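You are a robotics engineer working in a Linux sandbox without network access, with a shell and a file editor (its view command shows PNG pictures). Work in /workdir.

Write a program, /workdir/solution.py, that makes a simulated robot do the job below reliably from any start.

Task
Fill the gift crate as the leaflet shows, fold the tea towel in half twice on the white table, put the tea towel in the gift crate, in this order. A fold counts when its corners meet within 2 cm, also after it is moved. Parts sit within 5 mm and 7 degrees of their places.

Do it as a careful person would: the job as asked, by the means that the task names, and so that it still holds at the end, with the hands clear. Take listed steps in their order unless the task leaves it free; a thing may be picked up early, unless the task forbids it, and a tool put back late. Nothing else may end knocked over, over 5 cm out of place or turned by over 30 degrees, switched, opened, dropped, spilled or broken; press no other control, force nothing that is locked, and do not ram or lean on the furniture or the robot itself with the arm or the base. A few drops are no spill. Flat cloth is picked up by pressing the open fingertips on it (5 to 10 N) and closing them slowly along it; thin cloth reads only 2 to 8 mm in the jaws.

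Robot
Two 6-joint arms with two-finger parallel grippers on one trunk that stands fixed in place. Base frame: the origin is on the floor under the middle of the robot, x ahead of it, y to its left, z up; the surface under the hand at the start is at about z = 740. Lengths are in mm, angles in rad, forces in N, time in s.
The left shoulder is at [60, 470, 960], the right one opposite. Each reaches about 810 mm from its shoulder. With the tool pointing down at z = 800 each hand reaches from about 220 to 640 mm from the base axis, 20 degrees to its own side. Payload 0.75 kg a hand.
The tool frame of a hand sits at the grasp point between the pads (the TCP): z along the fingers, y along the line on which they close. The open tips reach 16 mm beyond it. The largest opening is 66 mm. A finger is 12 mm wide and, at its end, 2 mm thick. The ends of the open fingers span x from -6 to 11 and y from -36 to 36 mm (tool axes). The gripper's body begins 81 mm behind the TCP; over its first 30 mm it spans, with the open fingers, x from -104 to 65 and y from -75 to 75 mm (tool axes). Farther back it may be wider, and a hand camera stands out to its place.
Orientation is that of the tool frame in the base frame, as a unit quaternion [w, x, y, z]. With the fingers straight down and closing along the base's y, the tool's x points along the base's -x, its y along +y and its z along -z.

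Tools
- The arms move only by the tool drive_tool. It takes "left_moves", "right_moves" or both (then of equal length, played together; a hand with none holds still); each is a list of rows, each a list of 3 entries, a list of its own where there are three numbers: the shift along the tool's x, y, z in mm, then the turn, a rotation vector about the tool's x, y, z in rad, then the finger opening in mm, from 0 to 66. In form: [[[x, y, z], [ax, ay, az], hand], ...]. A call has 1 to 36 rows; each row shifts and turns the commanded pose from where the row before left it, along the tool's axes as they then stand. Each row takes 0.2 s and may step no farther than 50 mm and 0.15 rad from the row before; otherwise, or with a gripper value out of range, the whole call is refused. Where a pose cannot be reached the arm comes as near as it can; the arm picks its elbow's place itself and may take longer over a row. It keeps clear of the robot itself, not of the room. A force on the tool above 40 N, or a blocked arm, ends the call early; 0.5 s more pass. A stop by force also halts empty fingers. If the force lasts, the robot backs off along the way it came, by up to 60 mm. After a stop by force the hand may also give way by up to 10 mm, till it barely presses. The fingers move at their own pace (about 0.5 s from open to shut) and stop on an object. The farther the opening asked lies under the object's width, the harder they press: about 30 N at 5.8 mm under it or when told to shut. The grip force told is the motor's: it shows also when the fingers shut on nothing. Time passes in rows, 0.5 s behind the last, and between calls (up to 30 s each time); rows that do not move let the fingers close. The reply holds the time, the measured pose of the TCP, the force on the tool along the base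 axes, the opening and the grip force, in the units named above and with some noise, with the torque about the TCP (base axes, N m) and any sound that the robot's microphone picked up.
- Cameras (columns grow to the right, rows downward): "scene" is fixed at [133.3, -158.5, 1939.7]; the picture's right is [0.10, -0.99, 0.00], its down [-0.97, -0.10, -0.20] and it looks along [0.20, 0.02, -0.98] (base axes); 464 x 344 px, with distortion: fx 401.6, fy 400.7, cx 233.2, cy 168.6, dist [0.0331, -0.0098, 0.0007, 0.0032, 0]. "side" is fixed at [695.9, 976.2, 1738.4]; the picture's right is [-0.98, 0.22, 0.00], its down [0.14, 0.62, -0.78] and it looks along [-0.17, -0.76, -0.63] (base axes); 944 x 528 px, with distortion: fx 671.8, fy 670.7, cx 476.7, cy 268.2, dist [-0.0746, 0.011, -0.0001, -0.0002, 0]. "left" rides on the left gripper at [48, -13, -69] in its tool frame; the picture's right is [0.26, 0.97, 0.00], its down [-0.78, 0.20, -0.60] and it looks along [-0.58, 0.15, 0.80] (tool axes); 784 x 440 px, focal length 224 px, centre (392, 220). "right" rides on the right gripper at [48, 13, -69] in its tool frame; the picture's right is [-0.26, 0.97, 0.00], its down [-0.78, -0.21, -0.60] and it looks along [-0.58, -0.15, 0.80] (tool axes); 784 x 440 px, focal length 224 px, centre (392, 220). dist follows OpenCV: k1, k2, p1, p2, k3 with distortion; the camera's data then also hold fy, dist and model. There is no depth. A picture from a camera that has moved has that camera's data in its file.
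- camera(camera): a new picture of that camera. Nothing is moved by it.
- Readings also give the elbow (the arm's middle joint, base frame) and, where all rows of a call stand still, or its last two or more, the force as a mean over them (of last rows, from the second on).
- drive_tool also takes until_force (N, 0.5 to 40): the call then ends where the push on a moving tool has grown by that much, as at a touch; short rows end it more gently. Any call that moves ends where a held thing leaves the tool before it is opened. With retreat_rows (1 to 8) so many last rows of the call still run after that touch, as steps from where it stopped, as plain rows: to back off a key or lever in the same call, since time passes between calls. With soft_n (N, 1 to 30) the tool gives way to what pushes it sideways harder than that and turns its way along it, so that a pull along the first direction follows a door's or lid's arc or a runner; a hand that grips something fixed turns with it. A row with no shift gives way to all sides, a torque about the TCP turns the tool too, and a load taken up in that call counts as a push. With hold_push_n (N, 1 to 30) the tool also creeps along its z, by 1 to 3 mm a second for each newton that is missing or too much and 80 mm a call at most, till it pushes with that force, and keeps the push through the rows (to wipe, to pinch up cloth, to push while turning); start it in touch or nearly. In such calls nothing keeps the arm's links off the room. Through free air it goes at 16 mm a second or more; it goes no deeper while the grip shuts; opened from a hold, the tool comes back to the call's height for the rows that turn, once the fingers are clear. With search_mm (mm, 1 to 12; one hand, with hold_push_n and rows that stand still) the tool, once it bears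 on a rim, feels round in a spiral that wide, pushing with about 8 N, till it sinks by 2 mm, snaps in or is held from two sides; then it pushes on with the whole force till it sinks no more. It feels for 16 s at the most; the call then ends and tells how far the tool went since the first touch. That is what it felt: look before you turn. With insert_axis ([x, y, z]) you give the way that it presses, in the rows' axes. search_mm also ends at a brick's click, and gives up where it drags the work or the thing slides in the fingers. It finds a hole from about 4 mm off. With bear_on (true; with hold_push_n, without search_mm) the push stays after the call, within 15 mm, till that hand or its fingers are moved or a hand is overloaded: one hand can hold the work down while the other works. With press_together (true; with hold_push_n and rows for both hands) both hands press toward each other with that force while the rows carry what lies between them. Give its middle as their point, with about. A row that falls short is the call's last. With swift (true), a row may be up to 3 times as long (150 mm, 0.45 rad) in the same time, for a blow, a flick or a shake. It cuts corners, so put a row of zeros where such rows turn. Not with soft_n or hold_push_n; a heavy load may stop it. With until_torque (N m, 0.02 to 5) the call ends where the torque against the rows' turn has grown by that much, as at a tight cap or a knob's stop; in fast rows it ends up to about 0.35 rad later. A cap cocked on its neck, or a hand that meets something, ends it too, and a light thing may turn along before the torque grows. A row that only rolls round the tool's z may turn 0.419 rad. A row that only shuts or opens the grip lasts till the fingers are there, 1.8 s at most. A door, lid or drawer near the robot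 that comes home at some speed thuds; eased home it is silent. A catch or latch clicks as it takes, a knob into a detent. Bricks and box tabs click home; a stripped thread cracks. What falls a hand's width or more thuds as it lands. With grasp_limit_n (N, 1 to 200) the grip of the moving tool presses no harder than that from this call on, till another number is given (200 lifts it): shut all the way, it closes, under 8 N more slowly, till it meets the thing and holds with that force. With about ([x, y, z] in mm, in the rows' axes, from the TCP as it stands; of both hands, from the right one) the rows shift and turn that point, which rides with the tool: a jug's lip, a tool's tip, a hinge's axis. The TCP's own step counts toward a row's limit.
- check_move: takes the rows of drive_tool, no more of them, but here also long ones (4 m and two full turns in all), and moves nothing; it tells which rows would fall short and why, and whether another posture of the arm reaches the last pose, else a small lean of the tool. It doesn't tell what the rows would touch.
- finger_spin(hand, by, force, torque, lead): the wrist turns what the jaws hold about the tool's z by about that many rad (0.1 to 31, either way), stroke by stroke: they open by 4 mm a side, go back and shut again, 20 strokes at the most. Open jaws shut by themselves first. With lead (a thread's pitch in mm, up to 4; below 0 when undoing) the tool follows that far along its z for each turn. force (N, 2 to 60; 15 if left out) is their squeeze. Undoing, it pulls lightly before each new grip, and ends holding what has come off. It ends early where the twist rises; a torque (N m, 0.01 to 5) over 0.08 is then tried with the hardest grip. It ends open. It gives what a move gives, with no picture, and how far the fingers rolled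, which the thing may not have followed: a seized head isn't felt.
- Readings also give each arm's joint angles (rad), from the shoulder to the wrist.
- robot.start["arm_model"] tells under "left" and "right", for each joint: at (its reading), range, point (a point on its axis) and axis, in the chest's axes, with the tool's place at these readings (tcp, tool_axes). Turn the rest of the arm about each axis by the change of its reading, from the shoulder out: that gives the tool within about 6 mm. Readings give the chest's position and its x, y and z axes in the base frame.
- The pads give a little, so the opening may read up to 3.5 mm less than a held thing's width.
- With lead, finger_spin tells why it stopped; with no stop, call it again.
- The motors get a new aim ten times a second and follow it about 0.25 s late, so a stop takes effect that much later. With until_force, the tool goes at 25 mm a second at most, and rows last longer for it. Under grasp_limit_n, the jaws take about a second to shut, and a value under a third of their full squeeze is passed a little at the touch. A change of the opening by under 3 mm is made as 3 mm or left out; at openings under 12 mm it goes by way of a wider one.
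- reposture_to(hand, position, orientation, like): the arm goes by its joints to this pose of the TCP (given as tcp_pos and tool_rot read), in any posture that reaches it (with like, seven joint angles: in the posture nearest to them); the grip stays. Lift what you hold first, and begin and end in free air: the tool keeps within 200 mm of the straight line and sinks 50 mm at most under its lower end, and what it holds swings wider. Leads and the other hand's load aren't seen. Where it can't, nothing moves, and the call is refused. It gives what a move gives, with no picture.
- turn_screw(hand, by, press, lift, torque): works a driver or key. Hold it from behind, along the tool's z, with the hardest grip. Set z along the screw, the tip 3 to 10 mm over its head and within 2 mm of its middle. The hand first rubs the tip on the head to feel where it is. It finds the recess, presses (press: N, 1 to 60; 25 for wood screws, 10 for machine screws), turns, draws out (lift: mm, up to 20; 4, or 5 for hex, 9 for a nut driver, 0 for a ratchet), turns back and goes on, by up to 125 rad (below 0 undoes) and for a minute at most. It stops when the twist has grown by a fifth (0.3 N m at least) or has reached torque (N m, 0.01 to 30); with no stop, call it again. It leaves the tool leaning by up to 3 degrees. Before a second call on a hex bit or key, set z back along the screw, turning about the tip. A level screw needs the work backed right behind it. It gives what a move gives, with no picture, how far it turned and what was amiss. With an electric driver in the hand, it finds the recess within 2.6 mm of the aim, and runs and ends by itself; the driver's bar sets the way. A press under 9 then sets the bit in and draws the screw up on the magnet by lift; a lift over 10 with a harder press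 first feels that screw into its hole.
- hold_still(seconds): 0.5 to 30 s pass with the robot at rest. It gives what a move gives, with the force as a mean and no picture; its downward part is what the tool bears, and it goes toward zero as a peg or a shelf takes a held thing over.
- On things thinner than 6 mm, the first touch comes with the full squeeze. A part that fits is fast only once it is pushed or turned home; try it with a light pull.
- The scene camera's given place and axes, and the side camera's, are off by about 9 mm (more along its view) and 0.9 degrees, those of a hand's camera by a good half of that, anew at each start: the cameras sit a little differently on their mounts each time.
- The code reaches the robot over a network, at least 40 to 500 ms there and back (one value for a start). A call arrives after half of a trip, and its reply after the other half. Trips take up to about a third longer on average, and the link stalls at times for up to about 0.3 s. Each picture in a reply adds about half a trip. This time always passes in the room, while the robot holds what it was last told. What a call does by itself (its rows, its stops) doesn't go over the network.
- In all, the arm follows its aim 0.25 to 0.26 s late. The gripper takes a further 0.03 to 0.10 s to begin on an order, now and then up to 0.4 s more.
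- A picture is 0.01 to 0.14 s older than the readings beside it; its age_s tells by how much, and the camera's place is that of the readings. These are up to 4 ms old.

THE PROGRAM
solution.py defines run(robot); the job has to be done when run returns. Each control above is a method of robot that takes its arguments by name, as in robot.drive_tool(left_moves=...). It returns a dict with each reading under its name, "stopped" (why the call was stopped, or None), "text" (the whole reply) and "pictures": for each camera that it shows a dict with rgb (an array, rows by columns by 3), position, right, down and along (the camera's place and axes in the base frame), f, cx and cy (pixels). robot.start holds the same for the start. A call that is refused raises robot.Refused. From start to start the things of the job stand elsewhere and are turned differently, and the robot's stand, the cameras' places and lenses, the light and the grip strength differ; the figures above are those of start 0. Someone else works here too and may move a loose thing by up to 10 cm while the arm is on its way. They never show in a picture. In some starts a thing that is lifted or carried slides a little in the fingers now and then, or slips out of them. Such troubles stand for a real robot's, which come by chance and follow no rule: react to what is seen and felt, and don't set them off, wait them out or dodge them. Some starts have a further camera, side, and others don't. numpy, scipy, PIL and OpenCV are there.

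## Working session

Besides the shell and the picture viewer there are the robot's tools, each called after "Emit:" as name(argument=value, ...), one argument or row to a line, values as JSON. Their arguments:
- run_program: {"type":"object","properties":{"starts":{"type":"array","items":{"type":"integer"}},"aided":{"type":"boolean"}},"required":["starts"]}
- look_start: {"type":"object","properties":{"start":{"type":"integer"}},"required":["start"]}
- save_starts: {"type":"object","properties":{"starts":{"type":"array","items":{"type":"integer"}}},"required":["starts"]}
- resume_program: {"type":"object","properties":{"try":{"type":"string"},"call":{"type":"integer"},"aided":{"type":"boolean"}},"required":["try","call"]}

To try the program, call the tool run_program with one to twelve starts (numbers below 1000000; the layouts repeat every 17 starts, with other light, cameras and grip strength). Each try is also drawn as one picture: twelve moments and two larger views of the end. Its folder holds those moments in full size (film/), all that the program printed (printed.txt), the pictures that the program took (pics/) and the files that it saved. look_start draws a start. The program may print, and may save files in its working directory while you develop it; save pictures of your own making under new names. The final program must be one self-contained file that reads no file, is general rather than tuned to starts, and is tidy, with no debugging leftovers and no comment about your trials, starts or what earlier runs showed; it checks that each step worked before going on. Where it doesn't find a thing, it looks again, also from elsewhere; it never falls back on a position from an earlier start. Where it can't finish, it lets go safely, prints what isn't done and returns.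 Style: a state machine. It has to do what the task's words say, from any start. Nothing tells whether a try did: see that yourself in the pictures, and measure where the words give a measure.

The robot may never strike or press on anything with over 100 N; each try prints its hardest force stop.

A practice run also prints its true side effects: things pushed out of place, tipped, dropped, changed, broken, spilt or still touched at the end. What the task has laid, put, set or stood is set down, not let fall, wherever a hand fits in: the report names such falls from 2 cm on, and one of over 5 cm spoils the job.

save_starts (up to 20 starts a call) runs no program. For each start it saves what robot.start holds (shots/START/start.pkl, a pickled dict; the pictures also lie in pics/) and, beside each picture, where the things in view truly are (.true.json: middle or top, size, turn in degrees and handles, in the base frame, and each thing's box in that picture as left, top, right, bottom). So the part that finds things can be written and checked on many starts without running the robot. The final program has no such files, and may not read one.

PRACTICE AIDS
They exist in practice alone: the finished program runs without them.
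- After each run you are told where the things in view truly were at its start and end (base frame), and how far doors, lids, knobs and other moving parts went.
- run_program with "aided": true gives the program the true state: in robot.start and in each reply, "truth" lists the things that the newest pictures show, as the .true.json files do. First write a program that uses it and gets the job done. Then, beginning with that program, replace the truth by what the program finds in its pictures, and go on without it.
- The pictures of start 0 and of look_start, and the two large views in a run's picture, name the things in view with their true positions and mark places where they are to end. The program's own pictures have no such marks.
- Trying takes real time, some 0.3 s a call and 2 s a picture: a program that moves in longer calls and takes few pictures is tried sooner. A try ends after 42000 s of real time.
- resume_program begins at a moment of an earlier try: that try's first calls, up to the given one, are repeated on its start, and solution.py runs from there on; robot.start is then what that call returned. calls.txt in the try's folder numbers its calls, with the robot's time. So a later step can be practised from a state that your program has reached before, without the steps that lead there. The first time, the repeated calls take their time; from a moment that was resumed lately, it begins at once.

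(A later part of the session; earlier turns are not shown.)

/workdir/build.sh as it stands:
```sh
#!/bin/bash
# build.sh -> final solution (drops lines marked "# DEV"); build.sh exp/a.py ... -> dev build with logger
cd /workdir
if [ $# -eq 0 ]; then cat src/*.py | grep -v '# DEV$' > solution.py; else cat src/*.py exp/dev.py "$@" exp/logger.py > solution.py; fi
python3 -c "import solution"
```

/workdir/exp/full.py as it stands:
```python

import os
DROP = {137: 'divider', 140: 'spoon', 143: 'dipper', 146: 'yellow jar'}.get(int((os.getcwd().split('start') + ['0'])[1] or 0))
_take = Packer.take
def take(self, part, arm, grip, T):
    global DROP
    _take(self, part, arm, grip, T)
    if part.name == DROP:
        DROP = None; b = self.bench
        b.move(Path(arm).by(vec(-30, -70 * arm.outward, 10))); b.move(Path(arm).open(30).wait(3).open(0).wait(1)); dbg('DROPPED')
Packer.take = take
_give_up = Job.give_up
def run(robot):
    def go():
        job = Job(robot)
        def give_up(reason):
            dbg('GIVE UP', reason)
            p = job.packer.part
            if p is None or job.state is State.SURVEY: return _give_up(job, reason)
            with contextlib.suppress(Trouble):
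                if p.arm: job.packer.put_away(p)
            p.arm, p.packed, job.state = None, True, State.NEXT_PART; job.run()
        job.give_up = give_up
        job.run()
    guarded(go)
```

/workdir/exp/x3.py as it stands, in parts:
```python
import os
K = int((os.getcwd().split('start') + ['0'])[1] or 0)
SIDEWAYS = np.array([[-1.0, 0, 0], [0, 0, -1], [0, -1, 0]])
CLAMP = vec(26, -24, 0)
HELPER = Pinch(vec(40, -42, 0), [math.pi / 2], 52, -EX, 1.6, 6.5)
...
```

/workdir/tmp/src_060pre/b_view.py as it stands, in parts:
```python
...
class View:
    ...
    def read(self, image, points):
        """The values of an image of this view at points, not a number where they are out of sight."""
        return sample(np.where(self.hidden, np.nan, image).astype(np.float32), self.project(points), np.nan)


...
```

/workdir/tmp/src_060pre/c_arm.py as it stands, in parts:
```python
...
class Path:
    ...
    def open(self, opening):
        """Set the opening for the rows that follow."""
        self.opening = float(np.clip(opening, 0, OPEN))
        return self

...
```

```bash
cd /workdir && cat src/h_fill.py
```

```text
# --------------------------------------------------------------------------
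# Filling the crate. Each step returns the state that follows it.
# --------------------------------------------------------------------------

State = enum.Enum("State", "SURVEY NEXT_PART FIND_PART PICK CARRY HAND_OVER SET_ASIDE PLACE CHECK_PART RESCUE_PART "
                           "MAKE_ROOM LIFT_TOWEL TAKE_DIAGONAL TAKE_EDGE SPREAD TAKE_END FIRST_FOLD TURN_TOWEL "
                           "PEEL_CORNERS CLAMP_CORNERS SECOND_FOLD TAKE_FOLDED STOW RESCUE_TOWEL INSPECT RETURN_CRATE DONE")
HOPS = [(0, 0), (2.7, 0), (2.7, 180), (2.7, 65), (2.7, -115), (2.7, -65), (2.7, 115), (5, 0), (5, 180)]  # mm, degrees


class Packer:
    def __init__(self, bench):
        self.bench = bench
        self.left, self.right = bench.arms
        self.part = None

    def survey(self):
        """Find all the things, and calibrate the arms and the scene camera on them."""
        bench = self.bench
        for arm in bench.arms:
            bench.align(arm)
        bench.park()
        above = bench.look()
        finders = {DIVIDER_IN_BLOCK: find_divider, FULL_HOLDER: find_holder, LEAFLET: find_leaflet}
        finders.update({jar: functools.partial(find_jar, jar) for jar in JARS.values()})
        for model, find in finders.items():
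            fit = find(above, *WORK_AREA)
            bench.mark(model, *((above, fit) if fit else bench.search(find)))
        self.note_places(above)
        bench.locate_crate()
        bench.move(bench.aside(self.right))
        view, fit = bench.acquire(self.left, DIVIDER_IN_BLOCK, find_divider, 300)
        bench.sighted(view, bench.marks[DIVIDER_IN_BLOCK], fit)
        bench.recognise(view, FULL_HOLDER, 7, 0.03)
        bench.observe(bench.peek(self.left, fit.pose[:3, 3], 260, 0.9, 0.5), DIVIDER_IN_BLOCK)
        for yaw, lean in ((-1.6, 0.3), (-0.9, 0.0)):
            bench.go(self.left, pose((400, 80, 930), downward(yaw, lean)))
            bench.observe(bench.look(self.left), CRATE)
        self.note_places(above)
        return State.NEXT_PART

    def note_places(self, above):
        bench = self.bench
        above.T = above.placed(bench.scene.error)
        bench.edges = table_edges(above)
        block, holder = bench.marks[DIVIDER_IN_BLOCK].pose, bench.marks[FULL_HOLDER].pose
        bench.fixtures.update({HOLDER: holder, LEAFLET: bench.marks[LEAFLET].pose, BLOCK: block})
        for part in bench.parts:
            if part.model is DIVIDER:
                part.pose = block @ IN_BLOCK
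            else:
                part.pose = holder @ IN_HOLDER[part.name] if part.name in IN_HOLDER else bench.marks[part.model].pose
        heap = bench.towel_points(above, cell=7, z=TABLE + 20) - 20 * UP
        bench.heap = [(Solid(np.vstack([heap, (heap + heap.mean(0)) / 2 + 55 * UP])), pose())] if len(heap) else []
        dbg('places', *[err(p, p.pose)[:2] for p in bench.parts], vec(*bench.edges), bench.marks[LEAFLET].pose[:2, 3], heap.mean(0))  # DEV

    def next_part(self):
        self.part = next((part for part in self.bench.parts if not part.packed), None)
        if self.part is None:
            return State.MAKE_ROOM
        return State.FIND_PART if self.part.pose is None else State.PICK

    def find_part(self):
        """Look for a part that is not where it was: in its stand, which may have been moved, or anywhere else."""
        bench, part, tried, found = self.bench, self.part, [], []
        bench.forget(part)
        for view, lead in ((view, lead) for view, area in bench.views(part.last) for lead in self.leads(part, view, *area)):
            if not any(lead.model is other.model and lead.model.alike(lead.pose, other.pose) for other in tried):
                tried.append(lead)
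                found.append(self.confirm(part, view, lead))
                if found[-1][0] < 0.42:
                    break
        doubt, fit = cheapest(found)
        if doubt > 0.6:
            raise Trouble("it is nowhere to be seen")
        if fit.model is DIVIDER_IN_BLOCK:
            bench.fixtures[BLOCK] = standing(fit.pose)
            part.pose = bench.fixtures[BLOCK] @ IN_BLOCK
        elif HOLDER in fit.model.members:
            bench.fixtures[HOLDER] = standing(fit.pose)
            for utensil in bench.parts[bench.parts.index(part):]:
                if utensil is part or utensil.pose is not None and utensil.pose[2, 2] > 0.9:
                    utensil.pose = bench.fixtures[HOLDER] @ IN_HOLDER[utensil.name]
        else:
            part.pose = bench.resting(part.model, fit.pose)
        part.finds.append(part.pose)
        dbg('found', part.name, doubt, err(part, part.pose))  # DEV
        return State.PICK

    def leads(self, part, view, low, high):
        """The fits within reach of what looks like the part in a view: upright, in a stand or not, and lying."""
        bench, jar = self.bench, part.model in JARS.values()
        view = bench.masked(view, models=[LEAFLET, *JARS.values()] + [CRATE] * (not jar))
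        if jar:
            finders = [functools.partial(find_jar, part.model)]
        elif part.model is DIVIDER:
            finders = [find_divider, functools.partial(find_divider, model=DIVIDER)]
        else:
            finders = [functools.partial(find_holder, model=FULL_HOLDER if part.model is SPOON else DIPPER_IN_HOLDER)]
        for find in finders + [functools.partial(find_lying, part.model)]:
            fit = find(view, low, high)
            dbg('  lead', view.arm and view.arm.side, fit.merit, fit.pose[:3, 3].round(), fit.pose[:3, 2]) if fit else 0  # DEV
            if fit is not None and min(norm((fit.pose[:3, 3] - arm.shoulder)[:2]) for arm in bench.arms) < 760:
                yield fit

    def confirm(self, part, view, lead):
        """Follow up a lead with two close looks. Gives the doubt that is left, from 0 to 1, and the fit."""
        bench, model = self.bench, lead.model
        middle = apply(lead.pose, model.middle)
        arm, rise = bench.nearest(middle), (view.eye - middle) / (view.eye - middle)[2]
        bench.move(bench.aside(bench.other(arm)))
        views = [bench.masked(bench.peek(arm, middle, 230, yaw)) for yaw in (-0.5, 0.5)]
        options = []
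        for height in (0, 18, 36) if model is part.model else (0,):  # it may lie on something
            fit = Belief(shifted(lead.pose, height * rise), (7, 7, 4), (0.05, 0.05, 0.08), pose(middle + height * rise))
            for close in views + views[:1]:
                fit = model.refit(close, fit, bench.crate)
            T = fit.pose @ (pose() if model is part.model else IN_HOLDER.get(part.name, IN_BLOCK))
            merits = [part.model.refit(close, Belief(T, 1.5, 0.015), bench.crate).merit for close in views]
            failures = sum(part.model.alike(T, earlier) for earlier in part.finds)
            options.append((1 - np.mean(merits) + 0.08 * failures + height / 400, fit))
            dbg('  confirm', height, vec(*merits), failures, apply(T, part.model.middle), T[:3, 2], err(part, T))  # DEV
        return cheapest(options)

    def get_clear(self, part):
        """Let go of all but a part that is still properly held, and rise."""
        bench = self.bench
        if part.arm is not None and not part.grip.fits(part.arm.width) and 1.2 < part.arm.width < part.grip.width:
            self.put_away(part)
        if part.arm is not None and not part.grip.fits(part.arm.width):
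            part.last, part.arm = part.arm.pose @ part.in_hand, None
        elif part.pose is not None:
            part.last, part.pose = part.pose, None
        part.packed = False
        for arm in sorted(bench.arms, key=lambda arm: arm is part.arm):
            if arm is not part.arm:
                bench.squeeze(arm, max(arm.opening, arm.width + 10))
            bench.withdraw(arm, 45 * (UP if arm is part.arm else -arm.goal[:3, 2]))

    def rescue_part(self):
        """After a mishap: see where the crate stands, and go on with the part if it is still held."""
        bench, part = self.bench, self.part
        missed = part.arm is None and part.pose is not None and not part.packed
        self.get_clear(part)
        bench.follow_crate()
        if part.arm is None:
            at_home = norm(gap(part.last, bench.crate @ part.home)[:2]) < 10 and part.last[2, 2] > 0.9
            return State.CHECK_PART if at_home and not missed else State.FIND_PART
        bench.check_load(part)
        return State.CARRY

    def ways(self, arm, part, T, placing=False):
        return accesses(arm, part, T, self.bench.obstacles(part), self.bench.heap, placing)

    def placings(self, part):
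        return self.ways(self.right, part, self.bench.crate @ part.home, True)

    def best_pick(self, part, T, placings):
        """(cost, arm, grip, turned pose) for the best way to get a part from T into the crate without setting it down."""
        direct = cheapest((pick[0] + placing[0], self.right, *pick[1:]) for pick in self.ways(self.right, part, T)
                          for placing in placings if pick[1] is placing[1])
        if direct[1] is not None or part.model in JARS.values():
            return direct
        cost, pick = handover(part, self.left, self.ways(self.left, part, T), self.right, placings)[:2]
        return direct if pick is None else (cost, self.left, *pick[1:])

    def sight(self, arm, part, belief, models):
        """What is known of the part's pose after a look with the hand's camera, to which some models are fitted in turn."""
        view, fit = self.bench.look(arm, alone=True), belief
        for model in models:
            fit = model.refit(view, fit)
        dbg('  sight', part.name, fit.count, fit.merit, g6(fit.x), 'err', err(part, fit.pose))  # DEV
        if fit.merit < (0.4 if isinstance(belief, Belief) and part.arm is None else 0.2):
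            raise Trouble("it is not where it was")
        return fit

    def close_in(self, arm, part, grip, T, shift, turn):
        """Guide the hand onto a part that is expected at T, and shut it. Gives the part's pose in the hand."""
        bench, holder = self.bench, self.bench.fixtures[HOLDER]
        belief, models = Belief(T, shift, turn, pose(apply(T, part.model.middle))), [part.model]
        if part.name in IN_HOLDER and part.model.alike(T, holder @ IN_HOLDER[part.name]):
            models.insert(0, joined((HOLDER, inv(T) @ holder), (part.model, pose())))  # this shows better how far away it is
        grip.cost += 1  # unless it works, another grip comes first next time
        oblique = side_look(arm, T @ grip.tool, bench.surroundings(arm)) if grip.width < 30 else None
        if oblique is not None:
            bench.go(arm, oblique, OPEN)
            with contextlib.suppress(Trouble):
                belief = self.sight(arm, part, belief, models)
        bench.go(arm, backed(belief.pose @ grip.tool, 65), OPEN)
        belief = self.sight(arm, part, belief, models)
        bench.move(Path(arm).open(grip.wide).line(backed(belief.pose @ grip.tool, 28), 25))
        bench.settle(arm, tries=1)
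        T = self.sight(arm, part, belief, models).pose
        bench.move(Path(arm).line(backed(T @ grip.tool, 24)).line(T @ grip.tool, 12))
        if grip.scrapes:
            bench.move(Path(arm).correct(height=False).by(np.clip(gap(arm.goal, arm.pose)[2], -2, 3) * UP + 0.5 * UP))
        else:
            bench.settle(arm, within=2.0, tries=1)
        bench.squeeze(arm, 0)
        dbg('  closed', arm.width, g6(gap(T @ grip.tool, arm.pose)))  # DEV
        if not grip.fits(arm.width) or arm.width < 0.6 * grip.width:
            raise Trouble("the fingers missed it")
        grip.cost -= 1
        held = inv(arm.pose) @ T
        return shifted(held, -EY * apply(held @ grip.tool, TIP)[1])

    def take(self, part, arm, grip, T):
        bench = self.bench
        dbg('pick', part.name, arm.side, gs(grip))  # DEV
        bench.make_way(bench.other(arm), T, 450)
        part.in_hand = self.close_in(arm, part, grip, T, vec(7, 7, 2), vec(0.015, 0.015, 0.02))
        part.arm, part.grip, part.pose = arm, grip, None
        bench.forget(part)
        bench.move(Path(arm).by(8 * UP).line(reachable(arm, arm.goal, 48 * UP), 14))
        bench.check_load(part)

    def pick(self):
        part = self.part
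        choice = self.best_pick(part, part.pose, self.placings(part))
        if choice[1] is None:
            choice = cheapest((cost, arm, grip, T) for arm in self.bench.arms
                              for cost, grip, T in self.ways(arm, part, part.pose))
        if choice[1] is None:
            raise Trouble("no hand can take it")
        self.take(part, *choice[1:])
        return State.CARRY

    def carry(self):
        """Choose how the part gets from the hand that holds it to its place."""
        part, placings = self.part, self.placings(self.part)
        if part.arm is self.right and any(placing[1] is part.grip for placing in placings):
            return State.PLACE
        if part.arm is self.left and part.model not in JARS.values():
            return State.HAND_OVER
        return State.SET_ASIDE

    def hand_over(self):
        bench, part, giver, taker = self.bench, self.part, self.left, self.right
        plan = handover(part, giver, [(0, part.grip)], taker, self.placings(part))
        if plan[1] is None:
            return State.SET_ASIDE
        _, _, (_, grip, _), T, turn = plan
        dbg('hand over', gs(grip), plan[0], T[:3, 3], heading(T[:3, 0]), heading(turn[:3, 0]))  # DEV
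        bench.make_way(taker, T, 250)
        bench.go(giver, T @ inv(part.in_hand))
        bench.check_load(part)
        held = self.close_in(taker, part, grip, giver.pose @ part.in_hand @ turn, 4.0, 0.025)
        bench.squeeze(giver, part.grip.wide)
        part.arm, part.grip, part.in_hand = taker, grip, held
        bench.move(Path(giver).line(backed(giver.goal, 50), 25))
        return State.PLACE

    def free_places(self, part, wish):
        """Poses in which the held part can be set on the table: standing ones first, and those nearest to a wish."""
        bench = self.bench
        room = bench.free_space(bench.things(part) + bench.heap)
        spots, space = FLOOR[::8, ::8].reshape(-1, 3), room[::8, ::8].ravel()
        cost = np.linalg.norm(spots - wish, axis=1) + 300 * ramp(space, 75, 30) + 1e4 * (space < 26)
        attitudes = [ROUND[:1]] * (part.model in JARS.values()) + [[turn @ part.model.lying for turn in ROUND[::3]]]
        for attitude in attitudes:
            for spot, turn in itertools.product(spots[np.argsort(cost)[:70]], attitude):
                if at_floor(room, spot + apply(turn, part.model.points)).min() > 5:
                    T = access(part.arm, part, pose(spot) @ turn, part.grip, part.grip.wide, bench.obstacles())[1]
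                    if T is not None:
                        yield T

    def put_down(self, part, T):
        bench, arm = self.bench, part.arm
        seat = T @ inv(part.in_hand)
        bench.go(arm, shifted(seat, 40 * UP))
        bench.move(Path(arm).line(shifted(seat, 8 * UP), 15))
        bench.settle(arm, tries=1)
        bench.move(Path(arm).line(shifted(seat, -2.5 * UP), 3))
        self.let_go(part, T, part.grip.wide)

    def let_go(self, part, T, opening):
        bench, arm = self.bench, part.arm
        bench.squeeze(arm, opening)
        part.arm, part.pose = None, T
        away = [reachable(arm, backed(arm.goal, distance), rise * UP) for rise, distance in ((0, 25), (12, 50), (20, 70))]
        path = Path(arm).line(away[0], 12)
        for T, opening in zip(away[1:], (opening, OPEN)):
            if arm.strain(T) < math.inf:
                path.open(opening).line(T)
        bench.move(path)

    def set_aside(self):
        """Put the part where it can be taken with a better grip, or by the other hand."""
        bench, part, placings = self.bench, self.part, self.placings(self.part)
        for T in self.free_places(part, vec(420, -20, TABLE)):
            if self.best_pick(part, T, placings)[1] is not None:
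                dbg('set aside', T[:3, 3])  # DEV
                self.put_down(part, T)
                return State.PICK
        raise Trouble("there is no room to set it down")

    def put_away(self, part):
        """Set a held part on the nearest free place."""
        for T in itertools.islice(self.free_places(part, at_height(part.arm.pose[:3, 3], TABLE)), 1):
            self.put_down(part, T)

    def watch(self, part):
        """Measure the held part against the crate; a thin one from the side as well."""
        bench = self.bench
        bench.check_load(part, *map(bench.look_at_crate, bench.arms[part.model in JARS.values():]))

    def vantage(self, point, tool):
        """A pose from which the left hand's camera sees a point under the right hand at `tool`.

        That is best from the hand's side, and not along a wall of the crate.
        """
        obstacles = self.bench.obstacles() + [(hand(OPEN), shifted(tool, z * UP)) for z in (0, -50)]

        def cost(T):
            sight = at_height(point - (T @ self.left.seat)[:3, 3], 0)
            askew = abs(wrap(heading(sight) - heading(self.bench.crate[:3, 0]), math.pi / 2))
            return (20 * ramp(clearance(hand(OPEN), T, obstacles, 40), 40, 20) + self.left.strain(T) / 2 + norm(sight) / 100
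                    + 3 * abs(unit(sight) @ toward(tool_yaw(tool))) + 2.5 * ramp(askew, 0.3, 0.08))
        return min((gaze(self.left, point, distance, yaw, 0.85) for distance in range(220, 460, 40)
                    for yaw in (0, -0.4, 0.4, -0.8, 0.8)), key=cost)

    def thread(self, arm, part, T, end):
        """Start the divider into its slots, first at one `end` and then at the other. Tells whether both are in.

        It leans, so that an edge leads, and is swept across each slot as it comes down.
        """
        def held(along, across, depths, roll):
            span = 2 * DIVIDER.high[0] * end
            R = rot((0, np.subtract(*depths) / span, np.subtract(*across) / span)) @ rot(roll * EX)
            return T @ pose((along * end, np.mean(across), part.entry - np.mean(depths)), R) @ inv(part.in_hand)

        def awkwardness(side):
            tool = held(0, (0, 0), (0, 0), -side * 12 * DEG)
            return arm.strain(tool) + 5 * ramp(clearance(hand(6), tool, [(hand(OPEN), self.left.pose)]), 30, 10)
        side = min((1, -1), key=awkwardness)
        path = Path(arm)
        for rows, along, across, depths, roll in (
                (4, -2.5, (-4.2, -4), (-5, -22), 12), (4, -2.5, (-4.2, -4), (4.5, -16), 12),
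                (11, -2.5, (3.8, -4), (10.5, -14), 12), (5, 4, (2, -4.2), (10, -8), 11),
                (5, 4, (2, -4.2), (10, 5), 11), (11, 4, (1, 4.2), (10, 11.5), 11), (4, 1.5, (0, 0), (12, 12), 0)):
            path.line(held(along, side * vec(*across), depths, -side * roll * DEG), rows=rows)
        self.bench.move(path)
        self.bench.move(Path(arm).by(min(gap(arm.pose, arm.goal)[2], 0) * UP, 2))
        self.watch(part)
        off = gap(np.eye(4), inv(T) @ arm.pose @ part.in_hand)
        dbg('  thread', end, g6(off), g6(gap(arm.goal, arm.pose)), arm.force, seat_err(part))  # DEV
        return abs(off[4]) < 2.3 * DEG and off[2] + DIVIDER.high[0] * abs(off[4]) < part.entry - 4

    def sink(self, arm, part, T):
        """Lower the part to T. Where it meets an edge, lift it off and try next to that place."""
        for radius, angle in HOPS:
            seat = shifted(T, radius * toward(tool_yaw(arm.goal) + angle * DEG)) @ inv(part.in_hand)
            height, stalls = gap(seat, arm.pose)[2], 0
            if radius:
                self.bench.move(Path(arm).line(shifted(arm.goal, (arm.pose - arm.goal)[2, 3] * UP + 4 * UP), 4)
                                .line(shifted(seat, (height + 4) * UP), 3))
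                self.bench.settle(arm, within=0.8, tries=1)
            while height > 1.0 and stalls < 2:
                if not stalls:
                    free = arm.pose @ part.in_hand
                press = 5 if height > part.entry - 7 else 14
                path = Path(arm).correct(0 if stalls else 0.8, height=False)
                self.bench.move(path.line(shifted(seat, max(height - press, -2.5) * UP), press / 3))
                before, height = height, gap(seat, arm.pose)[2]
                dbg('  sink', radius, angle, g6(gap(seat, arm.pose)), arm.force)  # DEV
                stalls = stalls + 1 if height > before - 2 else 0
            if height < 8:
                return
            if part.name in IN_HOLDER:  # its foot stuck while the hand drifted on, which has turned it in the fingers
                pads, T_now = arm.pose @ PADS, arm.pose @ part.in_hand
                shaft, drift = apply(inv(pads), T_now[:3, 3]), at_height(gap(free, T_now)[:3], 0) @ pads[:3, :3]
                part.in_hand = PADS @ pose(R=rot(np.cross(drift, shaft) * EY / (shaft @ shaft))) @ inv(pads) @ T_now
        raise Trouble("it does not go in")

    def centre(self, arm, part, home):
        """Nudge a jar that stands in its bay to the middle of it."""
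        bench = self.bench
        for _ in range(2):
            self.watch(part)
            off = at_height(gap(arm.pose @ part.in_hand, bench.crate @ home)[:3], 0)
            dbg('  centre', off, seat_err(part))  # DEV
            if norm(off) < 1.8:
                return
            bench.move(Path(arm).by(5 * UP, 3).by(off, 2).wait(1).by(-5 * UP, 2.5))

    def place(self):
        bench, part, arm = self.bench, self.part, self.right
        cost, turned = access(arm, part, bench.crate @ part.home, part.grip, part.grip.ajar, bench.obstacles())
        if turned is None:
            return State.SET_ASIDE
        home = inv(bench.crate) @ turned
        dbg('place', part.name, cost)  # DEV

        def above(height):
            return shifted(bench.crate @ home, (part.entry + height) * UP) @ inv(part.in_hand)
        bench.go(arm, above(25))
        if part.model not in JARS.values():
            bench.go(self.left, self.vantage(turned[:3, 3] + 45 * UP, above(25)), OPEN)
        for end in (1, -1, -1, 1):
            for height in (14, 12) if part.model is DIVIDER else (6, 3):
                self.watch(part)
                bench.move(Path(arm).line(above(height), 10))
                bench.settle(arm, within=0.8)
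            if part.model is not DIVIDER or self.thread(arm, part, bench.crate @ home, end):
                break
            bench.withdraw(arm, 32 * UP, 8)
        else:
            raise Trouble("one end has missed its slot")
        self.sink(arm, part, bench.crate @ home)
        if part.model in JARS.values():
            self.centre(arm, part, home)
        part.packed = True
        self.let_go(part, bench.crate @ home, part.grip.ajar)
        return State.CHECK_PART

    def sighting(self, part, views):
        """The doubt, from 0 to 1, and the part's pose, as these views show it about its place in the crate."""
        bench = self.bench
        home = bench.crate @ part.home
        fit, merits = Belief(home, (3, 3, 4), part.wobble, home @ pose(part.model.middle)), []
        for view in views:
            fit = part.model.refit(bench.masked(view, part), fit, bench.crate)
            merits += [fit.merit] * fit.count
            dbg('verify', part.name, view.arm.side, fit.count, fit.merit, g6(self.misfit(part, fit.pose)), 'true', seat_err(part))  # DEV
        return 1 - np.mean(merits) if len(merits) > 14 else 1.0, fit.pose

    def misfit(self, part, T):
        """How the part's middle at T is shifted and turned from its place."""
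        middle = pose(part.model.middle)
        return gap(np.eye(4), inv(self.bench.crate @ part.home @ middle) @ T @ middle)

    def seated(self, part, T):
        off = self.misfit(part, T)
        slack = min(3.8 + 0.6 * part.retries, 5) if part.model in JARS.values() else 6
        return norm(off[:2]) < slack and abs(off[2]) < 5 and norm(off[3:5]) < 6 * DEG

    def check_part(self):
        """See that the part sits in its place; in doubt, look again from above."""
        bench, part, arm = self.bench, self.part, self.right
        jar = part.model in JARS.values()
        part.packed = True
        views = [bench.look_at_crate(arm) for arm in bench.arms[jar:]]
        if not jar:
            bench.move(bench.aside(self.left))
        sightings = [self.sighting(part, views)]
        if sightings[0][0] < 0.4 and self.seated(part, sightings[0][1]):
            return State.NEXT_PART
        views = []
        for yaw, lean in ((-0.7, 0.4), (0.7, 0.4), (0, 0.1)):
            bench.go(arm, gaze(arm, (bench.crate @ part.home)[:3, 3], 230 + part.model.high[2], yaw, lean), OPEN)
            views.append(bench.look_at_crate(arm))
            if len(views) > 1:
                sightings.append(self.sighting(part, views[-2:]))
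                if sightings[-1][0] < 0.52 and self.seated(part, sightings[-1][1]):
                    return State.NEXT_PART
        part.last = part.pose = bench.resting(part.model, cheapest(sightings)[1])
        part.packed, part.retries = False, part.retries + 1
        dbg('NOT SEATED')  # DEV
        if part.retries > 3:
            raise Trouble("it does not sit in its place")
        return State.PICK

    def wall_grip(self, way):
        """The best grip on a wall, in the crate's frame, to slide the crate by `way`."""
        bench, arm, options = self.bench, self.right, []
        for turn, yaw, lean in itertools.product(QUARTERS, (90, -90), (0, 15, 30)):
            point = apply(turn, (Crate.INNER + 4, 0, 30)) + 20 * abs(turn[0, 0]) * EY
            tool = turn @ Grip(apply(inv(turn), point), yaw, lean, 8).tool
            T, lead = bench.crate @ tool, (bench.crate @ turn)[:3, 0] @ unit(way)
            if clearance(hand(26), T, bench.obstacles()) > 3:
                options.append((arm.strain(T) + arm.strain(shifted(T, way)) - 9 * abs(lead) - lead, tool))
        return cheapest(options)[1]

    def slide_crate(self, place):
        """Take the crate by a wall and slide it to a place."""
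        bench, arm = self.bench, self.right
        for _ in range(4):
            bench.follow_crate()
            way = place - bench.crate[:3, 3]
            dbg('slide', way, heading(bench.crate[:3, 0]) / DEG, LOG.truth.get('gift crate', {}).get('centre'))  # DEV
            if norm(way) < 18:
                return
            tool = self.wall_grip(way)
            if tool is None:
                break
            bench.go(arm, backed(bench.crate @ tool, 70), OPEN)
            bench.look_at_crate(arm)
            bench.move(Path(arm).open(30).line(backed(bench.crate @ tool, 28), 25))
            bench.settle(arm, tries=1)
            bench.move(Path(arm).line(bench.crate @ tool, 12).open(0).wait(1))
            held = arm.pose
            try:
                if 3 < arm.width < 12:
                    bench.move(Path(arm).by(way + 4 * unit(way) + 2 * UP, 2).by(-2 * UP, 2))  # slowly, or the jars wander
            finally:
                bench.marks[CRATE] = bench.survey.landmark(shifted(bench.crate, gap(held, arm.pose)[:3]))
                bench.move(Path(arm).open(30).wait(1).by(50 * UP, 15))
        raise Trouble("the crate does not slide")
```

```bash
cd /workdir && python - <<'E'
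s=open('exp/full.py').read()
i=s.index("DROP = {"); j=s.index("_give_up =")
s=s[:i]+"K = int((os.getcwd().split('start') + ['0'])[1] or 0)\nLEAD[0] = 5.0 * (K % 2)\n"+s[j:]
open('exp/full.py','w').write(s)
E
./build.sh exp/full.py
```

```text
(no output)
```

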